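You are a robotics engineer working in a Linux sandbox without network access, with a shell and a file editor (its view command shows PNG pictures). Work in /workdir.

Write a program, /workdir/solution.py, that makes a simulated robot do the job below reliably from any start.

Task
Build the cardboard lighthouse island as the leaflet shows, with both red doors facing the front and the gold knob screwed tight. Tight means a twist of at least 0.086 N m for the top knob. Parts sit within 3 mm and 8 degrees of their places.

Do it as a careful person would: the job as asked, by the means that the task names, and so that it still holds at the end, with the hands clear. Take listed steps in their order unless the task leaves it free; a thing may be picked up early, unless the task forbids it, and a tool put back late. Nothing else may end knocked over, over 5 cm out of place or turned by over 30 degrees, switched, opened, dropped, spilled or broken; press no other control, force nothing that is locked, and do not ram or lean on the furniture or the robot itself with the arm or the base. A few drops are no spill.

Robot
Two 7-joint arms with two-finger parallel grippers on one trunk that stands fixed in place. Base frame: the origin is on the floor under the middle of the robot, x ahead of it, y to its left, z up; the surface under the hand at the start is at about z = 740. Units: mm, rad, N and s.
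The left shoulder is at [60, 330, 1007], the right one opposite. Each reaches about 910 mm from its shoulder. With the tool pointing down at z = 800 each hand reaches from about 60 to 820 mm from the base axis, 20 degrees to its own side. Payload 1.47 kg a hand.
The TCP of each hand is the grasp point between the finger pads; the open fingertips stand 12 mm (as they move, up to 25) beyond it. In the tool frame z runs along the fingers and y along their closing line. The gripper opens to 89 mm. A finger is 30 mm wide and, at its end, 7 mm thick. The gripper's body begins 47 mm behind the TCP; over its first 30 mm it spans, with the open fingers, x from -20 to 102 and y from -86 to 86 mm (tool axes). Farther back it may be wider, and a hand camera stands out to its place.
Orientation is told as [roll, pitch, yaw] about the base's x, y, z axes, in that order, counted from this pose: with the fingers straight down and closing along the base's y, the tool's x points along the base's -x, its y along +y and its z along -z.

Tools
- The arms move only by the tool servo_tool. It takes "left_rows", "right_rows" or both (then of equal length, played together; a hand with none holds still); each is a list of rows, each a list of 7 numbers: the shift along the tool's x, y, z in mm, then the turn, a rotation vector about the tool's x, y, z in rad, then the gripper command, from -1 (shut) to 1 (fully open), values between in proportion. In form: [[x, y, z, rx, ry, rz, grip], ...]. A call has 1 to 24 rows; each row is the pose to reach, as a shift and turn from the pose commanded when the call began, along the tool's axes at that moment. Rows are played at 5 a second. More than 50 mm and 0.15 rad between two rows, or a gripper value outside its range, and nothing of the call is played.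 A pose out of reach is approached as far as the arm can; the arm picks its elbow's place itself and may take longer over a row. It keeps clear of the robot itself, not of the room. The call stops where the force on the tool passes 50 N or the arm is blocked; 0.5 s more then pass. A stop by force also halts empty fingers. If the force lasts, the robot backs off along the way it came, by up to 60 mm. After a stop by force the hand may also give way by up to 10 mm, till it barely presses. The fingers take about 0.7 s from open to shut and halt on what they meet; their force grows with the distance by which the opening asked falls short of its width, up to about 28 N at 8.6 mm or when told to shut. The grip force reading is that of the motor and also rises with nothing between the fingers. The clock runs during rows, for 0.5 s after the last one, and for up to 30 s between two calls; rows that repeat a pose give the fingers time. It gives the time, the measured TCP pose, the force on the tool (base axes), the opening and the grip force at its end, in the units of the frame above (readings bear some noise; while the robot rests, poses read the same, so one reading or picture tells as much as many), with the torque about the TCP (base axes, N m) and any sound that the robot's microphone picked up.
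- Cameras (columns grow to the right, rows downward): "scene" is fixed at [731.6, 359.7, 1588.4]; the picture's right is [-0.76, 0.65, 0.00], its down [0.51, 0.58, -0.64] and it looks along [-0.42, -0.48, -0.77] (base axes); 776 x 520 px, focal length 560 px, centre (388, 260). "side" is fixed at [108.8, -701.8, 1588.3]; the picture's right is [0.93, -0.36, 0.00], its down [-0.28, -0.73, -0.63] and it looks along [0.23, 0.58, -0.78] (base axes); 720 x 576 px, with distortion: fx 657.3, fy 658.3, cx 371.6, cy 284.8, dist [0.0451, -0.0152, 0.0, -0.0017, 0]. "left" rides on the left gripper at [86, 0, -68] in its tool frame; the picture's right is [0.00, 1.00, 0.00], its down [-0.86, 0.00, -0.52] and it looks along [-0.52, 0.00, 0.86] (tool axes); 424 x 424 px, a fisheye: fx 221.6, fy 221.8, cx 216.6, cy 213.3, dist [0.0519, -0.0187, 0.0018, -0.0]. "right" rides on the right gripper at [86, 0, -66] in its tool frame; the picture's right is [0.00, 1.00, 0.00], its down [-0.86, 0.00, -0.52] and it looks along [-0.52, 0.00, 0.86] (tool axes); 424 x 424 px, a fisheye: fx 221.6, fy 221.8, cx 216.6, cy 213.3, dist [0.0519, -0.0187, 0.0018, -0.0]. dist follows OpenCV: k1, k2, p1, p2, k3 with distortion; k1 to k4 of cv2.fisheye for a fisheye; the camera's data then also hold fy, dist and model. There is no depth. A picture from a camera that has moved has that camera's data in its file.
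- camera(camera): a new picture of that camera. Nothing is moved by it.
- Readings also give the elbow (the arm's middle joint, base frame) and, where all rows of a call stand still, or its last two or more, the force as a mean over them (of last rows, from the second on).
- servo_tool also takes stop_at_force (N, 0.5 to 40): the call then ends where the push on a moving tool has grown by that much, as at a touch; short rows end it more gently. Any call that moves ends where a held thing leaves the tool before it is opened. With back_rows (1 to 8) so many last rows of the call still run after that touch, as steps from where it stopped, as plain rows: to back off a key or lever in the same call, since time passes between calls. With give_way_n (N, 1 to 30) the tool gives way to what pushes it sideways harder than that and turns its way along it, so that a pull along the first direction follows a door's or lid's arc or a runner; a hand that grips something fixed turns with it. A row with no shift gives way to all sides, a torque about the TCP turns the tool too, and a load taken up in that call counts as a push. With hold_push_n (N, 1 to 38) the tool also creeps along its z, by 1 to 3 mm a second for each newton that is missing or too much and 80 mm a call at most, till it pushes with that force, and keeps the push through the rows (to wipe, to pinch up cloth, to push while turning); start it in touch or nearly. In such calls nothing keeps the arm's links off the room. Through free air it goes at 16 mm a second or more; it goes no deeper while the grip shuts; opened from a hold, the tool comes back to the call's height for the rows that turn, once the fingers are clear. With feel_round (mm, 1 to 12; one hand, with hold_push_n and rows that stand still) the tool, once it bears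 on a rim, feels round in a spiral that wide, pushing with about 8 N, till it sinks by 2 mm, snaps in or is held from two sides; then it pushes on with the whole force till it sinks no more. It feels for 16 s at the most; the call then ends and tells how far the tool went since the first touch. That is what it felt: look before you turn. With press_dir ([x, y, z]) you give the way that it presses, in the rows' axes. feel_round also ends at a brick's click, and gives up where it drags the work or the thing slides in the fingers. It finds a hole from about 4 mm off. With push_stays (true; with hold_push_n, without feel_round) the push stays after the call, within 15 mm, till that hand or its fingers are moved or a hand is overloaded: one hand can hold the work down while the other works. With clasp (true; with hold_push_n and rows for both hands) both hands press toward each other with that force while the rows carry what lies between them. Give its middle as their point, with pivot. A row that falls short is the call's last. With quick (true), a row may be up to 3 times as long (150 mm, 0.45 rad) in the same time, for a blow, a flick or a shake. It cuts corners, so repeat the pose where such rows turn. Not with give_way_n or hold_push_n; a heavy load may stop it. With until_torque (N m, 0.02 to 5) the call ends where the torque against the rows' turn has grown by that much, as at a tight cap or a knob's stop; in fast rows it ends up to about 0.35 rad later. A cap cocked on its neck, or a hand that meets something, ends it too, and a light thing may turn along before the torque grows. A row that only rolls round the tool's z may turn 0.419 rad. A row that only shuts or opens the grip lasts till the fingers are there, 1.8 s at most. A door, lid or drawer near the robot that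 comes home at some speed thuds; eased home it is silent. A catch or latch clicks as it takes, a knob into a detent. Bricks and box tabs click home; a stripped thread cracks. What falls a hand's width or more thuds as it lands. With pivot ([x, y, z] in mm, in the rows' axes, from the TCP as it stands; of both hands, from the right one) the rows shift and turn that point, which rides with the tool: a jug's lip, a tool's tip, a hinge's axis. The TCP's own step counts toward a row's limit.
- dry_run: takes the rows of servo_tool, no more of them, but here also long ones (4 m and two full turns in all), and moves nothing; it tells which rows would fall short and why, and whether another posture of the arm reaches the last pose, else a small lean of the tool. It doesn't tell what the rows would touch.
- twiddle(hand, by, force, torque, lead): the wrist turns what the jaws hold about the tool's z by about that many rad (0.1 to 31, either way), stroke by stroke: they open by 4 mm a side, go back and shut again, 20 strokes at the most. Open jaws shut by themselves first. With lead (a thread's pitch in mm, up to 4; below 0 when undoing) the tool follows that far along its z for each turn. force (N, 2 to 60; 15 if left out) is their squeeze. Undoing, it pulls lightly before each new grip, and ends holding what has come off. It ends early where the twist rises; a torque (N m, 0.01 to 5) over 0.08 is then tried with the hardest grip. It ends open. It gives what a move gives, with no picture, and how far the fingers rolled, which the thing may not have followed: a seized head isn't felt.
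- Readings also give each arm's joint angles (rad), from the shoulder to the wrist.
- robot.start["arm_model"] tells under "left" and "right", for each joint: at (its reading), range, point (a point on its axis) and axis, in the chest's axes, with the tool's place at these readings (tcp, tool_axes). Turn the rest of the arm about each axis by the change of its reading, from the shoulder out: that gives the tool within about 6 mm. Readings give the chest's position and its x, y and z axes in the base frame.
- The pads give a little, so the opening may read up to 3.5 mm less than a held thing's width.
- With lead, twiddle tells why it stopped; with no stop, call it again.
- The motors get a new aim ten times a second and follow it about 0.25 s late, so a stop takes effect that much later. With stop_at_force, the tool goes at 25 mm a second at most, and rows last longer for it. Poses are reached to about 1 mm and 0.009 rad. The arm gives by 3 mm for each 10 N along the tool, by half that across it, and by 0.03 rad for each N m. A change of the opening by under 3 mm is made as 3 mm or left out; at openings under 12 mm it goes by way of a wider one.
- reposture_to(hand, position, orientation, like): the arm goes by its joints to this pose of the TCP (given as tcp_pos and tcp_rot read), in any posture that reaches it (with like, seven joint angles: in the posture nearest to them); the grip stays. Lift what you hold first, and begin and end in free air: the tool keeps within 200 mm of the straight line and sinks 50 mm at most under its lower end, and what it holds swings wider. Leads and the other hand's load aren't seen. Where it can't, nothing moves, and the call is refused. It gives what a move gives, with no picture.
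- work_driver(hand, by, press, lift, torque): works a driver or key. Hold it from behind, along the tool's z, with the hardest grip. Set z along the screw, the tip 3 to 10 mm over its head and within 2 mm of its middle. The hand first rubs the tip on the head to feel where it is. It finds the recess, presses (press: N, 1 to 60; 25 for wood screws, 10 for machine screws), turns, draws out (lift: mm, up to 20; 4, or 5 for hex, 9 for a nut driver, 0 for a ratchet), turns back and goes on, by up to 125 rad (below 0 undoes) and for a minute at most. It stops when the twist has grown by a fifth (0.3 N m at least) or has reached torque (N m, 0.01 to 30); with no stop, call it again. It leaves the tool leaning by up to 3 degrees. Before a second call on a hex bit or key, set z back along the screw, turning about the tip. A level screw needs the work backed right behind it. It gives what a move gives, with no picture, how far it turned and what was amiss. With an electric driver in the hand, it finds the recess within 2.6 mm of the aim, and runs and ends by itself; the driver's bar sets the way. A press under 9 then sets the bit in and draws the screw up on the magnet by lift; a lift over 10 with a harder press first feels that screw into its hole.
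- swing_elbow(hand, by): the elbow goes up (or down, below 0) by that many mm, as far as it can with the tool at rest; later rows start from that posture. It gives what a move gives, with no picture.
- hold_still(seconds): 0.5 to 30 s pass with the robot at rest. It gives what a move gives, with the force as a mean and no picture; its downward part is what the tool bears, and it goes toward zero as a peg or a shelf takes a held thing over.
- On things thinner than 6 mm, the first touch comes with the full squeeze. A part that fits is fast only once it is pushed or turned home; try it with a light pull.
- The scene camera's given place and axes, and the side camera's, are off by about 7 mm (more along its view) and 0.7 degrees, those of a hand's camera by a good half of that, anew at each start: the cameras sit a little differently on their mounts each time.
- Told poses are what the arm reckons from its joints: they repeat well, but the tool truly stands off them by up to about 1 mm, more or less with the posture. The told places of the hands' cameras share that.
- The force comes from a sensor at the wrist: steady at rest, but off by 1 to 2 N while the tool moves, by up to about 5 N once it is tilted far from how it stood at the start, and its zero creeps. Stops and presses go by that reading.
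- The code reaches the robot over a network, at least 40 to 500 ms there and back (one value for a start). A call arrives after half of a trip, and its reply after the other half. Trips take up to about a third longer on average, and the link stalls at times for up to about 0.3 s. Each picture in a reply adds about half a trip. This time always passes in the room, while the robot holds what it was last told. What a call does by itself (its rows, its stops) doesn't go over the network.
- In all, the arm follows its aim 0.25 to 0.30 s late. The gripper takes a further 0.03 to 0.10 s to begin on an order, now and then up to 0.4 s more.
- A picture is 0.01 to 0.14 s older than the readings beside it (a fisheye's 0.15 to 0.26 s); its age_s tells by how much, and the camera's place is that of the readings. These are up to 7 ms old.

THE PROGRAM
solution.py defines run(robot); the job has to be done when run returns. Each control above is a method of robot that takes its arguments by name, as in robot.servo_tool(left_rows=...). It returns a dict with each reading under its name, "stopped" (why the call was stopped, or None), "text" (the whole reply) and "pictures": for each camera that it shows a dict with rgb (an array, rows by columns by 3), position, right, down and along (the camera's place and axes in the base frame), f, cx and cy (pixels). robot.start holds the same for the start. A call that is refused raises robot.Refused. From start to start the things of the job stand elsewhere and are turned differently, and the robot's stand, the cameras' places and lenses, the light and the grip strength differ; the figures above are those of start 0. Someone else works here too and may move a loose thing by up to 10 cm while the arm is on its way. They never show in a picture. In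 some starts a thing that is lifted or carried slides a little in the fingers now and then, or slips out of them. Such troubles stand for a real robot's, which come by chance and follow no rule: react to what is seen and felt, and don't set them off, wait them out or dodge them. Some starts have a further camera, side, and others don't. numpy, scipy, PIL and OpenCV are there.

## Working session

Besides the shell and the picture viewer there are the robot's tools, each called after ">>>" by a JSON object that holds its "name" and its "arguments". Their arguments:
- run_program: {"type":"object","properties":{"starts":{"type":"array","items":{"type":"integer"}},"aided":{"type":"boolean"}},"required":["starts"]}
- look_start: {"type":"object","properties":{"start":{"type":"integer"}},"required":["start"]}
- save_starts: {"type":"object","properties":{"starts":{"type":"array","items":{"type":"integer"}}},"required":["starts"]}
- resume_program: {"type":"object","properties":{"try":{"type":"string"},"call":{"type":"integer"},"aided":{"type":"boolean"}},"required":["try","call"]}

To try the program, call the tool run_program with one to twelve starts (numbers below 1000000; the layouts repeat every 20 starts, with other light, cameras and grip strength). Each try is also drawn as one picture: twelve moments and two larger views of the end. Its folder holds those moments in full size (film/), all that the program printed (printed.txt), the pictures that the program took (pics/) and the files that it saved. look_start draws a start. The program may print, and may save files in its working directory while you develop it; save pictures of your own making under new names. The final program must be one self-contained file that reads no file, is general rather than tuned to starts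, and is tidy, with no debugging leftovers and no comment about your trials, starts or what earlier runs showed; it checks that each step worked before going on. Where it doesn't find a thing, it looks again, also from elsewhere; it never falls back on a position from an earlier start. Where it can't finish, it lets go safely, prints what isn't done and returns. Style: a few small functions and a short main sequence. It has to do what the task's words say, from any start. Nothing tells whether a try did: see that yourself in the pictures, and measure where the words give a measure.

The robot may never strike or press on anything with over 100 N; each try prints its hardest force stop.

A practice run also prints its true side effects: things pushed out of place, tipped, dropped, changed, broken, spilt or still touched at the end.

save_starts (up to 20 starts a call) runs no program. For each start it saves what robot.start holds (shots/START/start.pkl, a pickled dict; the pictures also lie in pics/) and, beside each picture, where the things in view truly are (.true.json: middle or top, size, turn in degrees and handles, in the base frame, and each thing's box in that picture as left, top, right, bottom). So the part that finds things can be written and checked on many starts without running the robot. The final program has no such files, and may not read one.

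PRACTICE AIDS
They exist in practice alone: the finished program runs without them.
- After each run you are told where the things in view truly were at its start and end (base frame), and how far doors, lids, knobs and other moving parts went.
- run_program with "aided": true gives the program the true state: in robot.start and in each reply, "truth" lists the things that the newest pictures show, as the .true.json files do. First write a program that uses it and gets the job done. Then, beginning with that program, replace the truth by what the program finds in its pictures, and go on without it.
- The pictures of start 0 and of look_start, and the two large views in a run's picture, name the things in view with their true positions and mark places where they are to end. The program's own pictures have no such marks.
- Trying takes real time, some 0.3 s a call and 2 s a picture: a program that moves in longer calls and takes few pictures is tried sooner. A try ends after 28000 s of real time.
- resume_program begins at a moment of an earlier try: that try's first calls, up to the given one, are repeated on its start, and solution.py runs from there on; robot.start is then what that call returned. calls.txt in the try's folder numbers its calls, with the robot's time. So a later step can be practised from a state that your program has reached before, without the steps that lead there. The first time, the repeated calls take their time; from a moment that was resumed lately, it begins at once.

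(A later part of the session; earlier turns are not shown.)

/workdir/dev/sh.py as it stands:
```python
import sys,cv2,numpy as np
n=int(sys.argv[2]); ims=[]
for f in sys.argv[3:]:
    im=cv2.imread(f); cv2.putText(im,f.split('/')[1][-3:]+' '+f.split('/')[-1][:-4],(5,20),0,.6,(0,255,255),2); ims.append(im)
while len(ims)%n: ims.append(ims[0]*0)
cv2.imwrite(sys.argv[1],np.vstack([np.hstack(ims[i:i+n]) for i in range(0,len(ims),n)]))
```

```bash
cd /workdir/dev; cat ends.py; python3 ends.py /tmp/x.png ../runs/046_start30[0-5]; python3 ends.py /tmp/y.png ../runs/046_start30[6-9] ../runs/046_start31[01]; ls ../runs/046_start300 ../runs/046_start300/film; ls ../runs/046_start300/pics | tail -5
```

```text
import sys,glob,cv2,numpy as np
def crop(im,size):
    r,g,b=[im[...,i].astype(float)+8 for i in (2,1,0)]
    m=((b>1.45*r)&(b>1.08*g)&(b>90)).astype(np.uint8); m=cv2.morphologyEx(m,cv2.MORPH_OPEN,np.ones((3,3)))
    m2=cv2.dilate(m,np.ones((25,25))); n,l,s,c=cv2.connectedComponentsWithStats(m2)
    k=1+np.argmax([m[l==i].sum() for i in range(1,n)]); x,y=c[k].astype(int); y-=15
    im=cv2.copyMakeBorder(im,size,size,size,size,0); return im[y+size//2:y+size*3//2,x+size//2:x+size*3//2]
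ims=[]
for d in sys.argv[2:]:
    f=sorted(glob.glob(d+'/film/*.png'))[-1]; im=cv2.resize(crop(cv2.imread(f),170),None,fx=2.6,fy=2.6,interpolation=cv2.INTER_CUBIC)
    cv2.putText(im,d[-3:],(5,25),0,.8,(0,255,255),2); ims.append(im)
while len(ims)%3: ims.append(ims[0]*0)
cv2.imwrite(sys.argv[1],np.vstack([np.hstack(ims[i:i+3]) for i in range(0,len(ims),3)]))
../runs/046_start300:
calls.txt
film
film.png
pics
printed.txt
solution.py

../runs/046_start300/film:
00_0s.png
01_36s.png
02_86s.png
03_165s.png
04_234s.png
05_324s.png
06_503s.png
07_693s.png
08_904s.png
09_1065s.png
10_1315s.png
11_1497s.png
689_left.png
693_left.json
693_left.png
698_left.json
698_left.png
```

View /tmp/x.png

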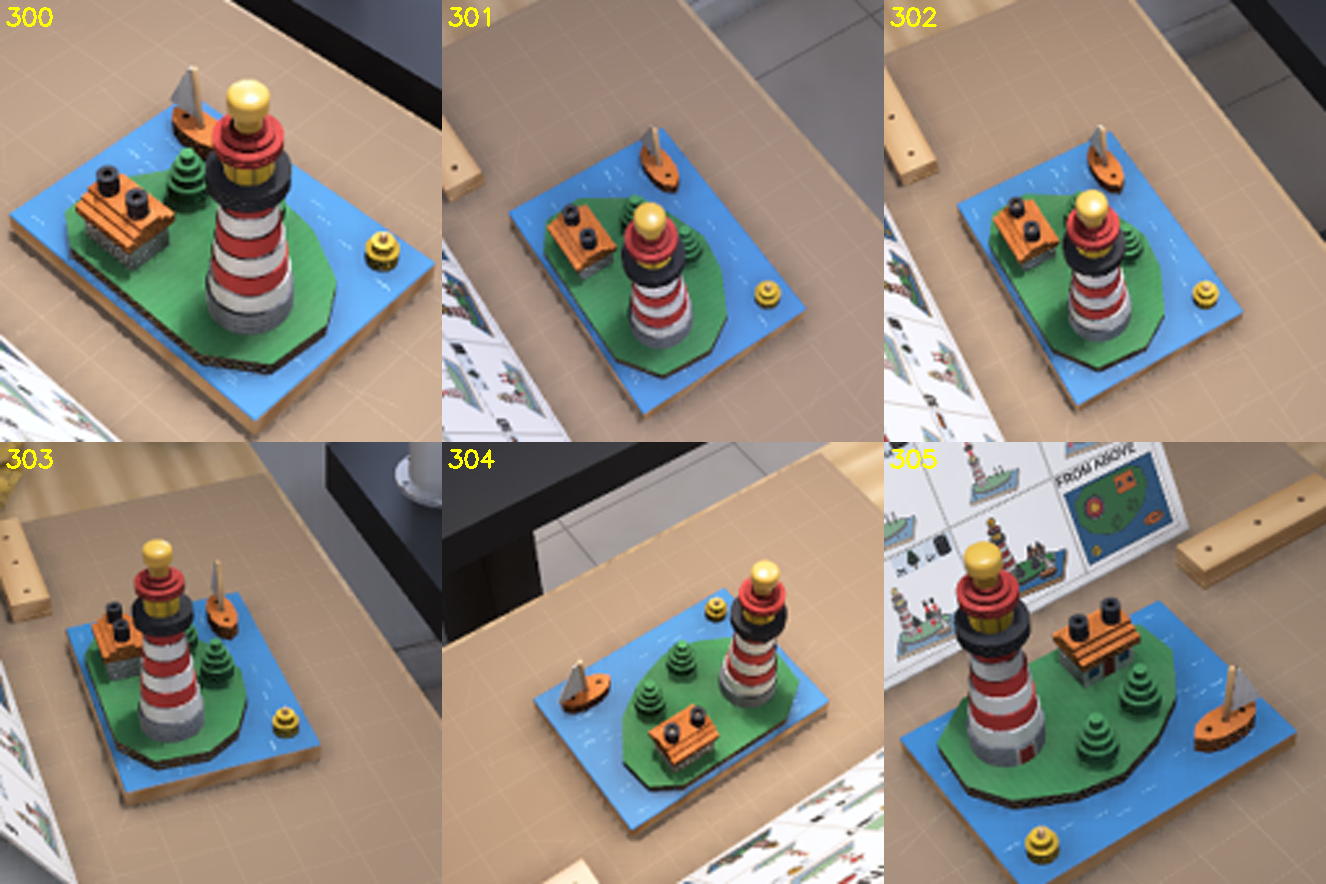

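View /tmp/y.png

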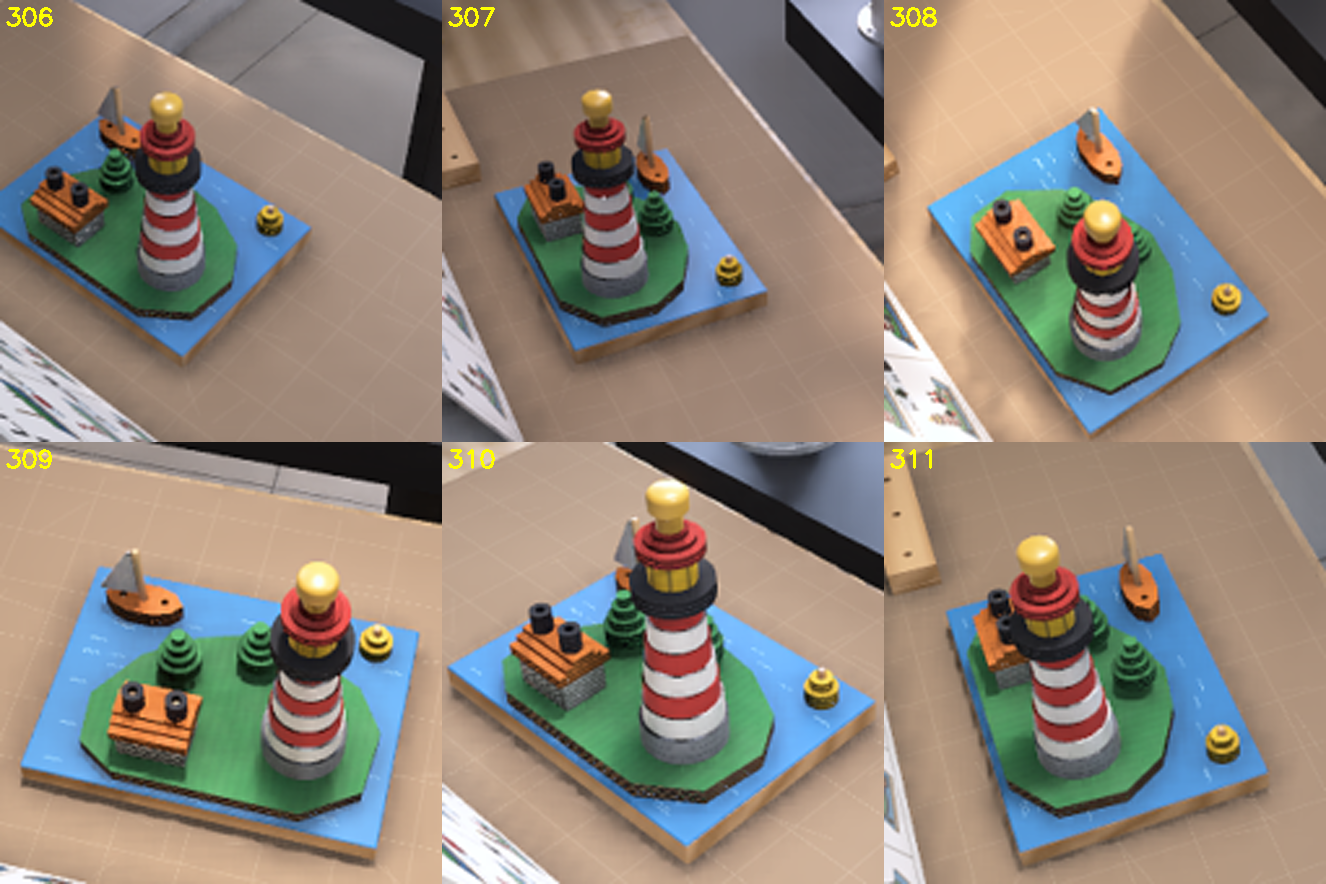

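```bash
cd /workdir/dev; python3 sh.py /tmp/z.png 3 $(ls ../runs/046_start310/pics/*.png | tail -6); cmp ../solution.py ../runs/046_start310/solution.py && echo same; grep -c twiddle ../runs/046_start*/calls.txt; grep -n -i "start [0-9]\|trial\|debug\|todo\|pickle\|open(" ../solution.py; grep -n "print(" ../solution.py
```

```text
same
../runs/046_start300/calls.txt:4
../runs/046_start301/calls.txt:4
../runs/046_start302/calls.txt:4
../runs/046_start303/calls.txt:4
../runs/046_start304/calls.txt:4
../runs/046_start305/calls.txt:4
../runs/046_start306/calls.txt:4
../runs/046_start307/calls.txt:4
../runs/046_start308/calls.txt:4
../runs/046_start309/calls.txt:4
../runs/046_start310/calls.txt:4
../runs/046_start311/calls.txt:4
1193:            print(f'Trying again: {trouble}.')
1811:    print('The boat is off its pegs.')
1866:            print(f'Trouble with the {table.steps[0].name}: {trouble}.')
1872:    print(f'Stopping: {trouble}. Not done:', ', '.join(step.name for step in table.steps) or 'clearing the hands')
1885:        print('The lighthouse island is built.')
```

View /tmp/z.png

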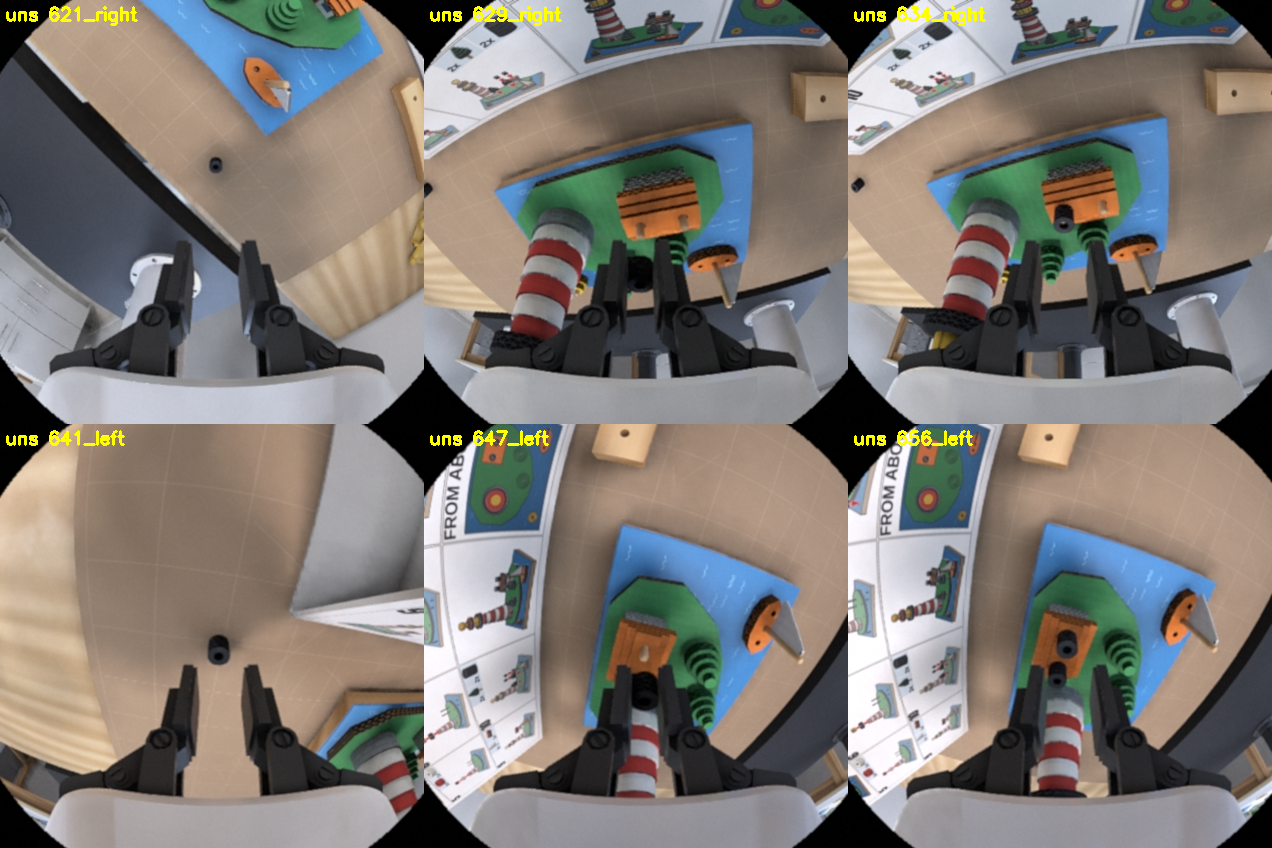

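View /workdir/runs/046_start310/film.png

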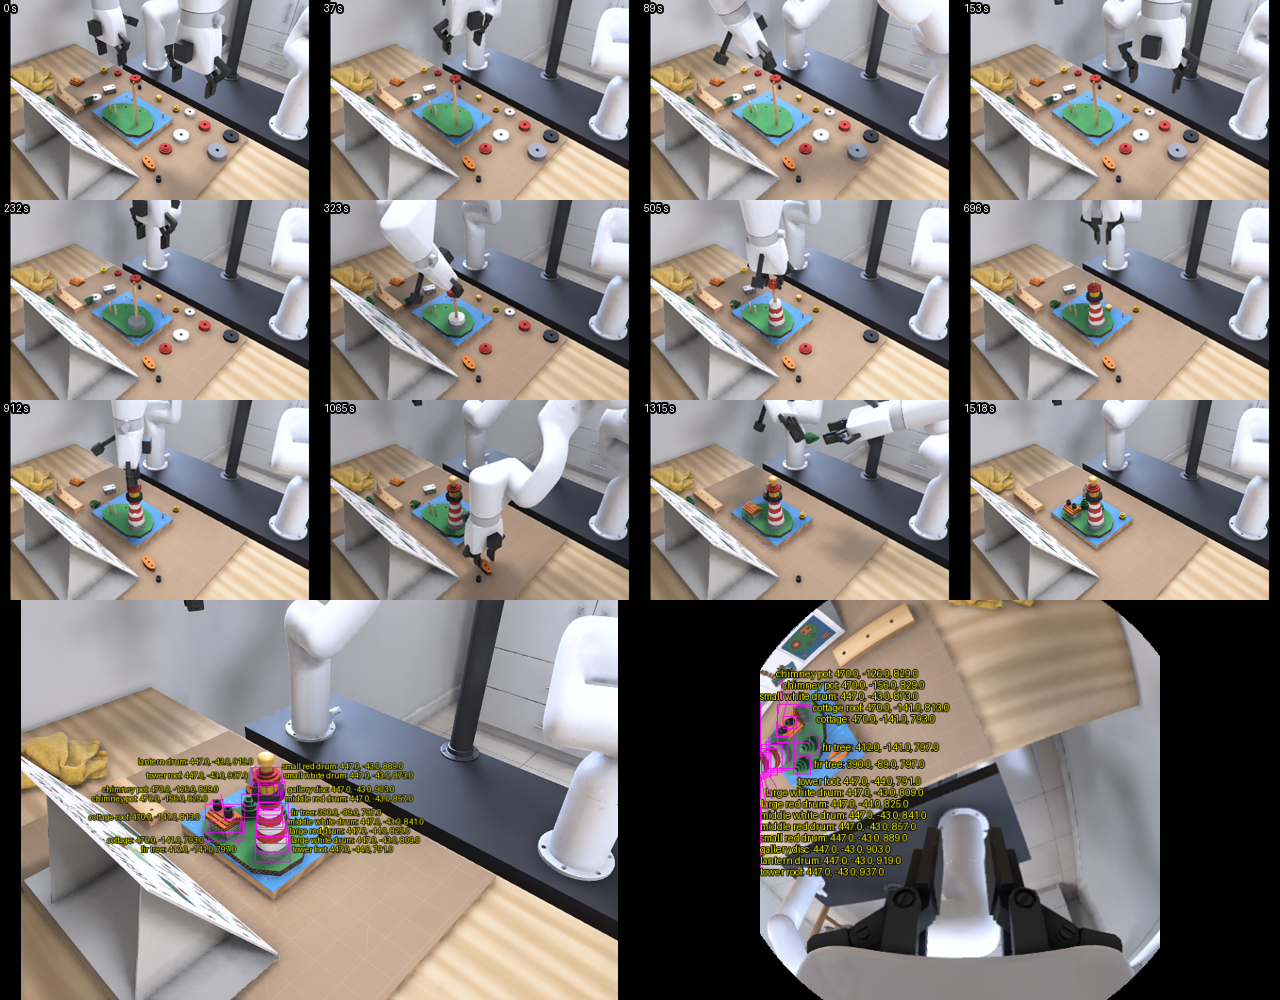

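>>> {"name": "run_program", "arguments": {"starts": [312,313,314,315,316,317,318,319]}}

```text
start 312: the program ran to its end; ended at 1375 s after 524 calls; force stops 0; side effects: none; picture: runs/047_start312/film.png
truly, at the start (base frame, mm): tower foot middle [547.0, 51.0, 759.0], turned -94.0 degrees; large white drum middle [540.0, 135.0, 757.0], turned -90.0 degrees; large red drum middle [383.0, -317.0, 757.0], turned -14.0 degrees; middle white drum middle [565.0, -326.0, 757.0], turned -4.0 degrees; middle red drum middle [368.0, 70.0, 757.0], turned -148.0 degrees; small white drum middle [632.0, 115.0, 757.0], turned -38.0 degrees; small red drum middle [485.0, -522.0, 754.0], turned 78.0 degrees; gallery disc middle [364.0, 169.0, 755.0], turned 7.0 degrees; lantern drum middle [324.0, -411.0, 759.0], turned -156.0 degrees; tower roof middle [470.0, 141.0, 757.0], turned -60.0 degrees; cottage middle [482.0, -335.0, 761.0], turned 67.0 degrees; cottage roof middle [482.0, -440.0, 757.0], turned -178.0 degrees; chimney pot middle [599.0, 187.0, 757.0], turned -7.0 degrees; chimney pot middle [352.0, -232.0, 757.0], turned 54.0 degrees; fir tree middle [555.0, -376.0, 765.0], turned -57.0 degrees; fir tree middle [367.0, -497.0, 777.0], turned -163.0 degrees
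truly, at the end (base frame, mm): tower foot middle [549.0, -90.0, 791.0], turned -90.0 degrees; large white drum middle [549.0, -91.0, 809.0], turned -106.0 degrees; large red drum middle [549.0, -90.0, 825.0], turned 46.0 degrees; middle white drum middle [549.0, -90.0, 841.0], turned 120.0 degrees; middle red drum middle [549.0, -91.0, 857.0], turned -180.0 degrees; small white drum middle [549.0, -90.0, 873.0], turned -106.0 degrees; small red drum middle [549.0, -90.0, 889.0], turned -101.0 degrees; gallery disc middle [549.0, -91.0, 903.0], turned -8.0 degrees; lantern drum middle [549.0, -90.0, 919.0], turned -104.0 degrees; tower roof middle [549.0, -91.0, 937.0], turned -81.0 degrees; cottage middle [570.0, -189.0, 793.0], turned -91.0 degrees; cottage roof middle [570.0, -189.0, 813.0], turned 89.0 degrees; chimney pot middle [570.0, -204.0, 829.0], turned -41.0 degrees; chimney pot middle [570.0, -174.0, 829.0], turned -96.0 degrees; fir tree middle [492.0, -134.0, 797.0], turned 179.0 degrees; fir tree middle [512.0, -188.0, 797.0], turned -115.0 degrees
Trouble with the middle red drum: the middle red drum is no longer where it was.
Trouble with the fir tree: the fir tree slipped out.
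The lighthouse island is built.

start 313: the program ran to its end; ended at 1186 s after 519 calls; force stops 0; side effects: none; picture: runs/047_start313/film.png
truly, at the start (base frame, mm): tower foot middle [408.0, 98.0, 759.0], turned 77.0 degrees; large white drum middle [490.0, 185.0, 757.0], turned -90.0 degrees; large red drum middle [278.0, -295.0, 757.0], turned -77.0 degrees; middle white drum middle [490.0, -295.0, 757.0], turned -90.0 degrees; middle red drum middle [363.0, 239.0, 757.0], turned 98.0 degrees; small white drum middle [405.0, 185.0, 757.0], turned -90.0 degrees; small red drum middle [405.0, -359.0, 757.0], turned 47.0 degrees; gallery disc middle [297.0, 150.0, 755.0], turned -4.0 degrees; lantern drum middle [292.0, -439.0, 759.0], turned -179.0 degrees; tower roof middle [513.0, 74.0, 757.0], turned 75.0 degrees; cottage middle [429.0, -277.0, 761.0], turned -67.0 degrees; cottage roof middle [385.0, -474.0, 755.0], turned 50.0 degrees; chimney pot middle [532.0, 236.0, 757.0], turned -117.0 degrees; chimney pot middle [298.0, -197.0, 757.0], turned -42.0 degrees; fir tree middle [604.0, -221.0, 765.0], turned -138.0 degrees; fir tree middle [478.0, -421.0, 777.0], turned 178.0 degrees
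truly, at the end (base frame, mm): tower foot middle [502.0, -42.0, 791.0], turned -91.0 degrees; large white drum middle [501.0, -41.0, 809.0], turned -139.0 degrees; large red drum middle [502.0, -41.0, 825.0], turned 11.0 degrees; middle white drum middle [502.0, -41.0, 841.0], turned -34.0 degrees; middle red drum middle [502.0, -41.0, 857.0], turned 30.0 degrees; small white drum middle [502.0, -41.0, 873.0], turned -101.0 degrees; small red drum middle [502.0, -41.0, 889.0], turned 129.0 degrees; gallery disc middle [502.0, -41.0, 903.0], turned -9.0 degrees; lantern drum middle [502.0, -41.0, 919.0], turned -108.0 degrees; tower roof middle [502.0, -41.0, 937.0], turned 58.0 degrees; cottage middle [521.0, -139.0, 793.0], turned -92.0 degrees; cottage roof middle [521.0, -140.0, 813.0], turned -92.0 degrees; chimney pot middle [521.0, -155.0, 829.0], turned -151.0 degrees; chimney pot middle [521.0, -124.0, 829.0], turned 60.0 degrees; fir tree middle [445.0, -84.0, 797.0], turned 85.0 degrees; fir tree middle [465.0, -138.0, 797.0], turned -151.0 degrees
The lighthouse island is built.

start 314: the program ran to its end; ended at 1237 s after 521 calls; force stops 0; side effects: none; picture: runs/047_start314/film.png
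truly, at the start (base frame, mm): tower foot middle [505.0, 140.0, 759.0], turned -20.0 degrees; large white drum middle [622.0, 114.0, 757.0], turned 87.0 degrees; large red drum middle [374.0, -232.0, 757.0], turned -99.0 degrees; middle white drum middle [607.0, -231.0, 757.0], turned 43.0 degrees; middle red drum middle [420.0, 135.0, 757.0], turned -90.0 degrees; small white drum middle [400.0, 69.0, 757.0], turned 50.0 degrees; small red drum middle [582.0, -420.0, 756.0], turned -13.0 degrees; gallery disc middle [413.0, 209.0, 755.0], turned -173.0 degrees; lantern drum middle [546.0, -340.0, 759.0], turned -7.0 degrees; tower roof middle [519.0, 272.0, 757.0], turned -163.0 degrees; cottage middle [467.0, -278.0, 761.0], turned 161.0 degrees; cottage roof middle [508.0, -406.0, 757.0], turned -7.0 degrees; chimney pot middle [567.0, 179.0, 757.0], turned 48.0 degrees; chimney pot middle [420.0, -145.0, 757.0], turned -90.0 degrees; fir tree middle [675.0, -250.0, 783.0], turned -90.0 degrees; fir tree middle [626.0, -352.0, 777.0], turned 106.0 degrees
truly, at the end (base frame, mm): tower foot middle [602.0, 8.0, 791.0], turned -91.0 degrees; large white drum middle [601.0, 8.0, 809.0], turned -134.0 degrees; large red drum middle [602.0, 8.0, 825.0], turned -50.0 degrees; middle white drum middle [601.0, 8.0, 841.0], turned 141.0 degrees; middle red drum middle [602.0, 8.0, 857.0], turned -89.0 degrees; small white drum middle [601.0, 8.0, 873.0], turned 35.0 degrees; small red drum middle [602.0, 8.0, 889.0], turned 27.0 degrees; gallery disc middle [602.0, 8.0, 903.0], turned 174.0 degrees; lantern drum middle [602.0, 8.0, 919.0], turned 22.0 degrees; tower roof middle [601.0, 8.0, 937.0], turned 174.0 degrees; cottage middle [622.0, -90.0, 793.0], turned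 -91.0 degrees; cottage roof middle [622.0, -89.0, 813.0], turned -91.0 degrees; chimney pot middle [622.0, -105.0, 829.0], turned -10.0 degrees; chimney pot middle [622.0, -75.0, 829.0], turned 135.0 degrees; fir tree middle [545.0, -35.0, 797.0], turned -147.0 degrees; fir tree middle [564.0, -89.0, 797.0], turned 131.0 degrees
Trouble with the large white drum: the large white drum is no longer where it was.
The lighthouse island is built.

start 315: the program ran to its end; ended at 1395 s after 575 calls; force stops 0; side effects: none; picture: runs/047_start315/film.png
truly, at the start (base frame, mm): tower foot middle [505.0, 190.0, 759.0], turned -20.0 degrees; large white drum middle [606.0, 307.0, 757.0], turned 110.0 degrees; large red drum middle [432.0, -173.0, 757.0], turned -173.0 degrees; middle white drum middle [590.0, -195.0, 757.0], turned -90.0 degrees; middle red drum middle [395.0, 164.0, 757.0], turned -87.0 degrees; small white drum middle [478.0, 323.0, 757.0], turned -175.0 degrees; small red drum middle [492.0, -371.0, 755.0], turned 80.0 degrees; gallery disc middle [420.0, 285.0, 755.0], turned -90.0 degrees; lantern drum middle [393.0, -262.0, 759.0], turned 7.0 degrees; tower roof middle [602.0, 201.0, 757.0], turned 175.0 degrees; cottage middle [505.0, -200.0, 761.0], turned -110.0 degrees; cottage roof middle [606.0, -272.0, 757.0], turned -128.0 degrees; chimney pot middle [693.0, 124.0, 757.0], turned 148.0 degrees; chimney pot middle [381.0, -97.0, 757.0], turned -124.0 degrees; fir tree middle [657.0, -153.0, 766.0], turned 62.0 degrees; fir tree middle [498.0, -265.0, 777.0], turned 13.0 degrees
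truly, at the end (base frame, mm): tower foot middle [591.0, 64.0, 791.0], turned -88.0 degrees; large white drum middle [591.0, 64.0, 809.0], turned 82.0 degrees; large red drum middle [591.0, 64.0, 825.0], turned -116.0 degrees; middle white drum middle [591.0, 64.0, 841.0], turned 4.0 degrees; middle red drum middle [591.0, 64.0, 857.0], turned -109.0 degrees; small white drum middle [591.0, 64.0, 873.0], turned 172.0 degrees; small red drum middle [591.0, 64.0, 889.0], turned -108.0 degrees; gallery disc middle [591.0, 64.0, 903.0], turned -103.0 degrees; lantern drum middle [591.0, 64.0, 919.0], turned 29.0 degrees; tower roof middle [592.0, 64.0, 937.0], turned 163.0 degrees; cottage middle [619.0, -33.0, 793.0], turned -87.0 degrees; cottage roof middle [619.0, -33.0, 813.0], turned 93.0 degrees; chimney pot middle [618.0, -18.0, 829.0], turned -125.0 degrees; chimney pot middle [620.0, -48.0, 829.0], turned 159.0 degrees; fir tree middle [538.0, 17.0, 797.0], turned 13.0 degrees; fir tree middle [561.0, -35.0, 797.0], turned 19.0 degrees
Trouble with the fir tree: the fir tree cannot be set as it is held.
Trouble with the fir tree: the fir tree is no longer where it was.
The lighthouse island is built.

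start 316: the program ran to its end; ended at 1185 s after 496 calls; force stops 0; side effects: none; picture: runs/047_start316/film.png
truly, at the start (base frame, mm): tower foot middle [505.0, 140.0, 759.0], turned -20.0 degrees; large white drum middle [701.0, 287.0, 757.0], turned 3.0 degrees; large red drum middle [382.0, -94.0, 757.0], turned 15.0 degrees; middle white drum middle [566.0, -226.0, 757.0], turned 176.0 degrees; middle red drum middle [410.0, 171.0, 757.0], turned -4.0 degrees; small white drum middle [497.0, 218.0, 757.0], turned 161.0 degrees; small red drum middle [426.0, -365.0, 757.0], turned 41.0 degrees; gallery disc middle [420.0, 235.0, 755.0], turned -90.0 degrees; lantern drum middle [557.0, -428.0, 755.0], turned 28.0 degrees; tower roof middle [398.0, 93.0, 757.0], turned -133.0 degrees; cottage middle [482.0, -221.0, 761.0], turned 0.0 degrees; cottage roof middle [748.0, -320.0, 757.0], turned 171.0 degrees; chimney pot middle [644.0, 221.0, 757.0], turned -132.0 degrees; chimney pot middle [411.0, -169.0, 757.0], turned -31.0 degrees; fir tree middle [638.0, -219.0, 777.0], turned 103.0 degrees; fir tree middle [732.0, -377.0, 777.0], turned 80.0 degrees
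truly, at the end (base frame, mm): tower foot middle [598.0, 10.0, 791.0], turned -90.0 degrees; large white drum middle [597.0, 11.0, 809.0], turned -19.0 degrees; large red drum middle [598.0, 10.0, 825.0], turned -26.0 degrees; middle white drum middle [598.0, 10.0, 841.0], turned -141.0 degrees; middle red drum middle [598.0, 10.0, 857.0], turned -16.0 degrees; small white drum middle [598.0, 10.0, 873.0], turned 132.0 degrees; small red drum middle [598.0, 10.0, 889.0], turned 121.0 degrees; gallery disc middle [598.0, 10.0, 903.0], turned -106.0 degrees; lantern drum middle [598.0, 10.0, 919.0], turned 112.0 degrees; tower roof middle [598.0, 11.0, 937.0], turned -135.0 degrees; cottage middle [620.0, -88.0, 793.0], turned -90.0 degrees; cottage roof middle [620.0, -88.0, 813.0], turned -90.0 degrees; chimney pot middle [620.0, -103.0, 829.0], turned -177.0 degrees; chimney pot middle [619.0, -73.0, 829.0], turned -21.0 degrees; fir tree middle [541.0, -34.0, 797.0], turned -61.0 degrees; fir tree middle [561.0, -87.0, 797.0], turned 104.0 degrees
Trouble with the gallery disc: the gallery disc is no longer where it was.
The lighthouse island is built.

start 317: the program ran to its end; ended at 1441 s after 542 calls; force stops 0; side effects: none; picture: runs/047_start317/film.png
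truly, at the start (base frame, mm): tower foot middle [440.0, 210.0, 759.0], turned 171.0 degrees; large white drum middle [462.0, 333.0, 757.0], turned 104.0 degrees; large red drum middle [327.0, -222.0, 757.0], turned -164.0 degrees; middle white drum middle [546.0, -170.0, 757.0], turned -99.0 degrees; middle red drum middle [561.0, 176.0, 757.0], turned -26.0 degrees; small white drum middle [621.0, 311.0, 757.0], turned 71.0 degrees; small red drum middle [455.0, -295.0, 757.0], turned -90.0 degrees; gallery disc middle [357.0, 292.0, 755.0], turned 55.0 degrees; lantern drum middle [541.0, -348.0, 759.0], turned 176.0 degrees; tower roof middle [625.0, 174.0, 757.0], turned -2.0 degrees; cottage middle [458.0, -215.0, 761.0], turned -81.0 degrees; cottage roof middle [440.0, -371.0, 755.0], turned -4.0 degrees; chimney pot middle [631.0, 90.0, 757.0], turned 89.0 degrees; chimney pot middle [369.0, -160.0, 757.0], turned 75.0 degrees; fir tree middle [625.0, -200.0, 783.0], turned -90.0 degrees; fir tree middle [689.0, -298.0, 777.0], turned 50.0 degrees
truly, at the end (base frame, mm): tower foot middle [545.0, 61.0, 791.0], turned -88.0 degrees; large white drum middle [545.0, 60.0, 809.0], turned 72.0 degrees; large red drum middle [545.0, 60.0, 825.0], turned -116.0 degrees; middle white drum middle [545.0, 60.0, 841.0], turned -97.0 degrees; middle red drum middle [545.0, 60.0, 857.0], turned -58.0 degrees; small white drum middle [546.0, 60.0, 873.0], turned 73.0 degrees; small red drum middle [545.0, 60.0, 889.0], turned -148.0 degrees; gallery disc middle [546.0, 60.0, 903.0], turned 40.0 degrees; lantern drum middle [546.0, 60.0, 919.0], turned -136.0 degrees; tower roof middle [546.0, 60.0, 937.0], turned -73.0 degrees; cottage middle [569.0, -38.0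, 793.0], turned -90.0 degrees; cottage roof middle [569.0, -38.0, 813.0], turned -89.0 degrees; chimney pot middle [569.0, -22.0, 829.0], turned -45.0 degrees; chimney pot middle [569.0, -52.0, 829.0], turned 105.0 degrees; fir tree middle [491.0, 15.0, 797.0], turned 105.0 degrees; fir tree middle [511.0, -38.0, 797.0], turned 55.0 degrees
Trouble with the chimney pot: the chimney pot had to be drawn into the open.
Trouble with the chimney pot: the chimney pot had to be drawn into the open.
The lighthouse island is built.

start 318: the program ran to its end; ended at 4646 s after 1918 calls; force stops 0; side effects: none; picture: runs/047_start318/film.png
truly, at the start (base frame, mm): tower foot middle [505.0, 90.0, 759.0], turned -20.0 degrees; large white drum middle [611.0, 211.0, 757.0], turned -55.0 degrees; large red drum middle [376.0, -268.0, 757.0], turned -153.0 degrees; middle white drum middle [590.0, -295.0, 757.0], turned -90.0 degrees; middle red drum middle [420.0, 85.0, 757.0], turned -90.0 degrees; small white drum middle [505.0, 185.0, 757.0], turned -90.0 degrees; small red drum middle [679.0, -477.0, 753.0], turned -167.0 degrees; gallery disc middle [398.0, 182.0, 755.0], turned -164.0 degrees; lantern drum middle [452.0, -462.0, 759.0], turned -166.0 degrees; tower roof middle [606.0, 69.0, 757.0], turned 42.0 degrees; cottage middle [489.0, -318.0, 761.0], turned -53.0 degrees; cottage roof middle [576.0, -414.0, 757.0], turned 62.0 degrees; chimney pot middle [670.0, 148.0, 757.0], turned 123.0 degrees; chimney pot middle [445.0, -187.0, 757.0], turned -117.0 degrees; fir tree middle [675.0, -300.0, 783.0], turned -90.0 degrees; fir tree middle [751.0, -469.0, 768.0], turned 95.0 degrees
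truly, at the end (base frame, mm): tower foot middle [597.0, -40.0, 791.0], turned -90.0 degrees; large white drum middle [597.0, -40.0, 809.0], turned -74.0 degrees; large red drum middle [597.0, -40.0, 825.0], turned -132.0 degrees; middle white drum middle [597.0, -40.0, 841.0], turned -19.0 degrees; middle red drum middle [597.0, -40.0, 857.0], turned -152.0 degrees; small white drum middle [597.0, -40.0, 873.0], turned -105.0 degrees; small red drum middle [597.0, -40.0, 889.0], turned 119.0 degrees; gallery disc middle [597.0, -40.0, 903.0], turned -178.0 degrees; lantern drum middle [597.0, -40.0, 919.0], turned -117.0 degrees; tower roof middle [597.0, -40.0, 937.0], turned 60.0 degrees; cottage middle [618.0, -138.0, 793.0], turned -91.0 degrees; cottage roof middle [617.0, -144.0, 840.0], turned -88.0 degrees; chimney pot middle [670.0, 148.0, 757.0], turned 123.0 degrees; chimney pot middle [445.0, -187.0, 757.0], turned -117.0 degrees; fir tree middle [675.0, -299.0, 783.0], turned -90.0 degrees; fir tree middle [751.0, -469.0, 768.0], turned 95.0 degrees
Trouble with the small red drum: the small red drum slipped out.
Trouble with the cottage roof: the cottage roof slipped out.
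Trouble with the cottage roof: the cottage roof is nowhere to be seen.
Trouble with the cottage roof: the cottage roof is nowhere to be seen.
Trouble with the cottage roof: the cottage roof is nowhere to be seen.
Trouble with the cottage roof: the cottage roof is nowhere to be seen.
Trouble with the cottage roof: the cottage roof is nowhere to be seen.
Trouble with the cottage roof: the cottage roof is nowhere to be seen.
Trouble with the cottage roof: the cottage roof is nowhere to be seen.
Trouble with the cottage roof: the cottage roof is nowhere to be seen.
Trouble with the cottage roof: the cottage roof is nowhere to be seen.
Trouble with the cottage roof: the cottage roof is nowhere to be seen.
Trouble with the cottage roof: the cottage roof is nowhere to be seen.
Trouble with the cottage roof: the cottage roof is nowhere to be seen.
Trouble with the cottage roof: the cottage roof is nowhere to be seen.
Trouble with the cottage roof: the cottage roof is nowhere to be seen.
Trouble with the cottage roof: the cottage roof is nowhere to be seen.
Trouble with the cottage roof: the cottage roof is nowhere to be seen.
Trouble with the cottage roof: the cottage roof is nowhere to be seen.
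Trouble with the cottage roof: the cottage roof is nowhere to be seen.
Trouble with the cottage roof: the cottage roof is nowhere to be seen.
Trouble with the cottage roof: the cottage roof is nowhere to be seen.
Trouble with the cottage roof: the cottage roof is nowhere to be seen.
Trouble with the cottage roof: the cottage roof is nowhere to be seen.
Trouble with the cottage roof: the cottage roof is nowhere to be seen.
Stopping: the cottage roof is nowhere to be seen. Not done: cottage roof, fir tree, fir tree, chimney pot, chimney pot

start 319: the program ran to its end; ended at 1290 s after 529 calls; force stops 0; side effects: none; picture: runs/047_start319/film.png
truly, at the start (base frame, mm): tower foot middle [455.0, 190.0, 759.0], turned -20.0 degrees; large white drum middle [603.0, 334.0, 757.0], turned 64.0 degrees; large red drum middle [392.0, -243.0, 757.0], turned -52.0 degrees; middle white drum middle [540.0, -195.0, 757.0], turned -90.0 degrees; middle red drum middle [358.0, 147.0, 757.0], turned -14.0 degrees; small white drum middle [619.0, 258.0, 757.0], turned 91.0 degrees; small red drum middle [681.0, -290.0, 757.0], turned -14.0 degrees; gallery disc middle [347.0, 250.0, 755.0], turned 16.0 degrees; lantern drum middle [495.0, -373.0, 756.0], turned -44.0 degrees; tower roof middle [540.0, 185.0, 757.0], turned -90.0 degrees; cottage middle [470.0, -181.0, 761.0], turned 26.0 degrees; cottage roof middle [366.0, -344.0, 757.0], turned 117.0 degrees; chimney pot middle [465.0, 331.0, 757.0], turned 7.0 degrees; chimney pot middle [389.0, -72.0, 757.0], turned -138.0 degrees; fir tree middle [625.0, -200.0, 783.0], turned -90.0 degrees; fir tree middle [476.0, -314.0, 777.0], turned -15.0 degrees
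truly, at the end (base frame, mm): tower foot middle [547.0, 61.0, 791.0], turned -89.0 degrees; large white drum middle [547.0, 61.0, 809.0], turned 76.0 degrees; large red drum middle [547.0, 61.0, 825.0], turned 35.0 degrees; middle white drum middle [547.0, 61.0, 841.0], turned -32.0 degrees; middle red drum middle [547.0, 61.0, 857.0], turned -42.0 degrees; small white drum middle [547.0, 61.0, 873.0], turned 107.0 degrees; small red drum middle [547.0, 61.0, 889.0], turned 76.0 degrees; gallery disc middle [547.0, 61.0, 903.0], turned 2.0 degrees; lantern drum middle [546.0, 61.0, 919.0], turned 92.0 degrees; tower roof middle [547.0, 61.0, 937.0], turned -100.0 degrees; cottage middle [570.0, -37.0, 793.0], turned -89.0 degrees; cottage roof middle [570.0, -37.0, 813.0], turned 91.0 degrees; chimney pot middle [570.0, -52.0, 829.0], turned -69.0 degrees; chimney pot middle [570.0, -21.0, 829.0], turned 163.0 degrees; fir tree middle [491.0, 16.0, 797.0], turned 110.0 degrees; fir tree middle [512.0, -37.0, 797.0], turned 2.0 degrees
Trouble with the lantern drum: the lantern drum is no longer where it was.
The lighthouse island is built.
```

```bash
cd /workdir/dev; cmp ../solution.py solution_045.py && echo same; python3 ends.py /tmp/x.png ../runs/047_start31*; ls ../runs/047_start318/pics | wc -l; grep -n camera ../runs/047_start318/calls.txt | sed -n 75,110p | tr '\n' ';'
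```

```text
same
954
400:400 1073.4 s camera;409:409 1093.3 s camera;414:414 1103.0 s camera;416:416 1107.3 s camera;420:420 1116.9 s camera;431:431 1143.7 s camera;433:433 1148.8 s camera;435:435 1153.7 s camera;438:438 1164.8 s camera;444:444 1179.8 s camera;448:448 1186.4 s camera;450:450 1191.6 s camera;452:452 1196.7 s camera;456:456 1206.1 s camera;460:460 1213.1 s camera;464:464 1223.0 s camera;466:466 1227.3 s camera;472:472 1240.5 s camera;476:476 1247.0 s camera;478:478 1252.2 s camera;482:482 1260.0 s camera;486:486 1270.2 s camera;490:490 1277.3 s camera;494:494 1287.1 s camera;496:496 1291.5 s camera;502:502 1320.5 s camera;508:508 1335.1 s camera;512:512 1341.9 s camera;514:514 1347.1 s camera;516:516 1352.3 s camera;520:520 1360.3 s camera;524:524 1367.2 s camera;528:528 1374.4 s camera;531:531 1383.1 s camera;537:537 1395.6 s camera;541:541 1402.1 s camera;
```

View /tmp/x.png

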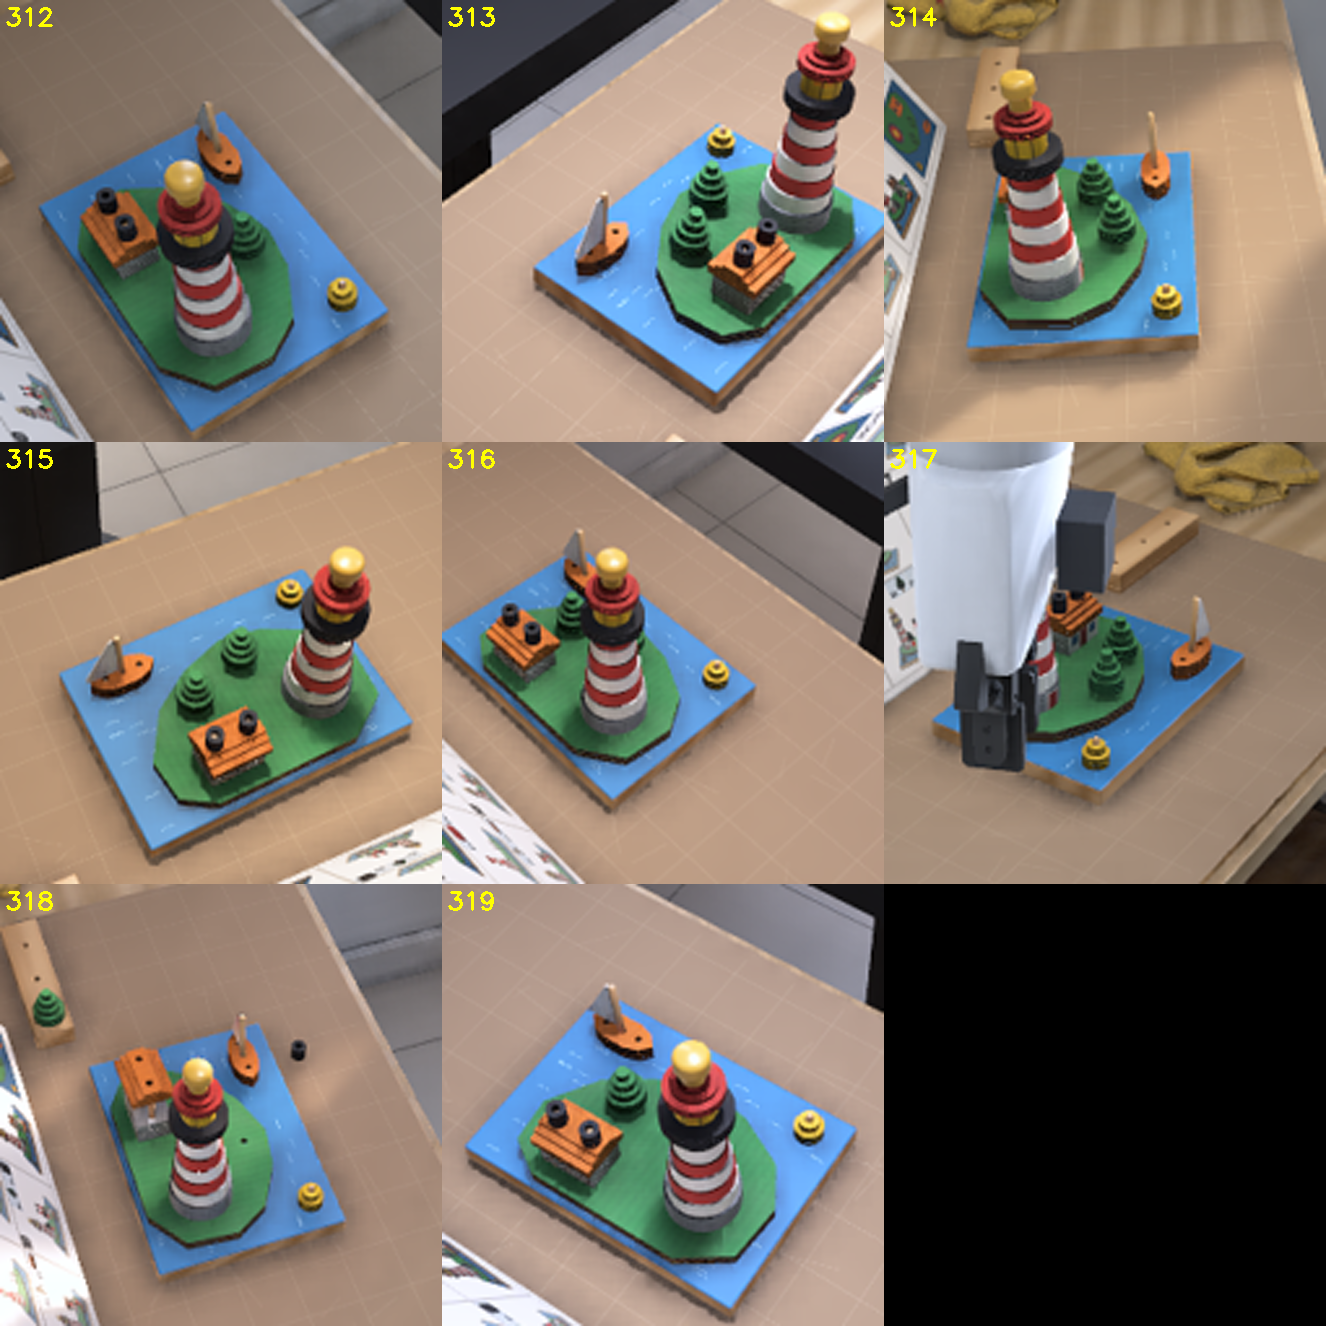

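```bash
cd /workdir/dev; ls ../runs/047_start318/pics/*.png | sed -n 84,96p | xargs -n1 basename | tr '\n' ' '; sed -n 436,452p ../runs/047_start318/calls.txt; python3 sh.py /tmp/z.png 3 $(ls ../runs/047_start318/pics/*.png | sed -n 85,93p); cat $(ls ../runs/047_start318/pics/*.json | sed -n 88p); ls ../runs/047_start317/film; python3 - <<'E'
import cv2,glob,numpy as np
f=sorted(glob.glob('/workdir/runs/047_start317/film/*.png'))[-4:]
ims=[cv2.imread(x) for x in f]
cv2.imwrite('/tmp/w.png',np.vstack([np.hstack(ims[:2]),np.hstack(ims[2:])]))
E
```

```text
1225_left.png 1229_left.png 1231_left.png 1233_left.png 1237_left.png 1241_left.png 1245_left.png 1247_left.png 1253_right.png 1257_right.png 1259_right.png 1264_right.png 1268_right.png 436 1160.7 s servo_tool
437 1164.4 s servo_tool
438 1164.8 s camera
439 1167.7 s servo_tool
440 1171.7 s reposture_to
441 1173.9 s servo_tool
442 1177.4 s reposture_to
443 1179.4 s servo_tool
444 1179.8 s camera
445 1181.9 s servo_tool
446 1184.1 s reposture_to
447 1186.1 s servo_tool
448 1186.4 s camera
449 1191.2 s servo_tool
450 1191.6 s camera
451 1196.3 s servo_tool
452 1196.7 s camera
{"position": [376.5, 119.5, 1081.7], "right": [-0.3477, 0.9376, 0.0012], "down": [0.803, 0.2971, 0.5169], "along": [0.4842, 0.1807, -0.8561], "f": 221.6, "cx": 216.6, "cy": 213.3, "fy": 221.8, "dist": [0.0519, -0.0187, 0.0018, -0.0], "model": "fisheye", "age_s": 0.222}00_0s.png
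01_35s.png
02_72s.png
03_153s.png
04_228s.png
05_317s.png
06_443s.png
07_612s.png
08_867s.png
09_1073s.png
10_1289s.png
11_1441s.png
```

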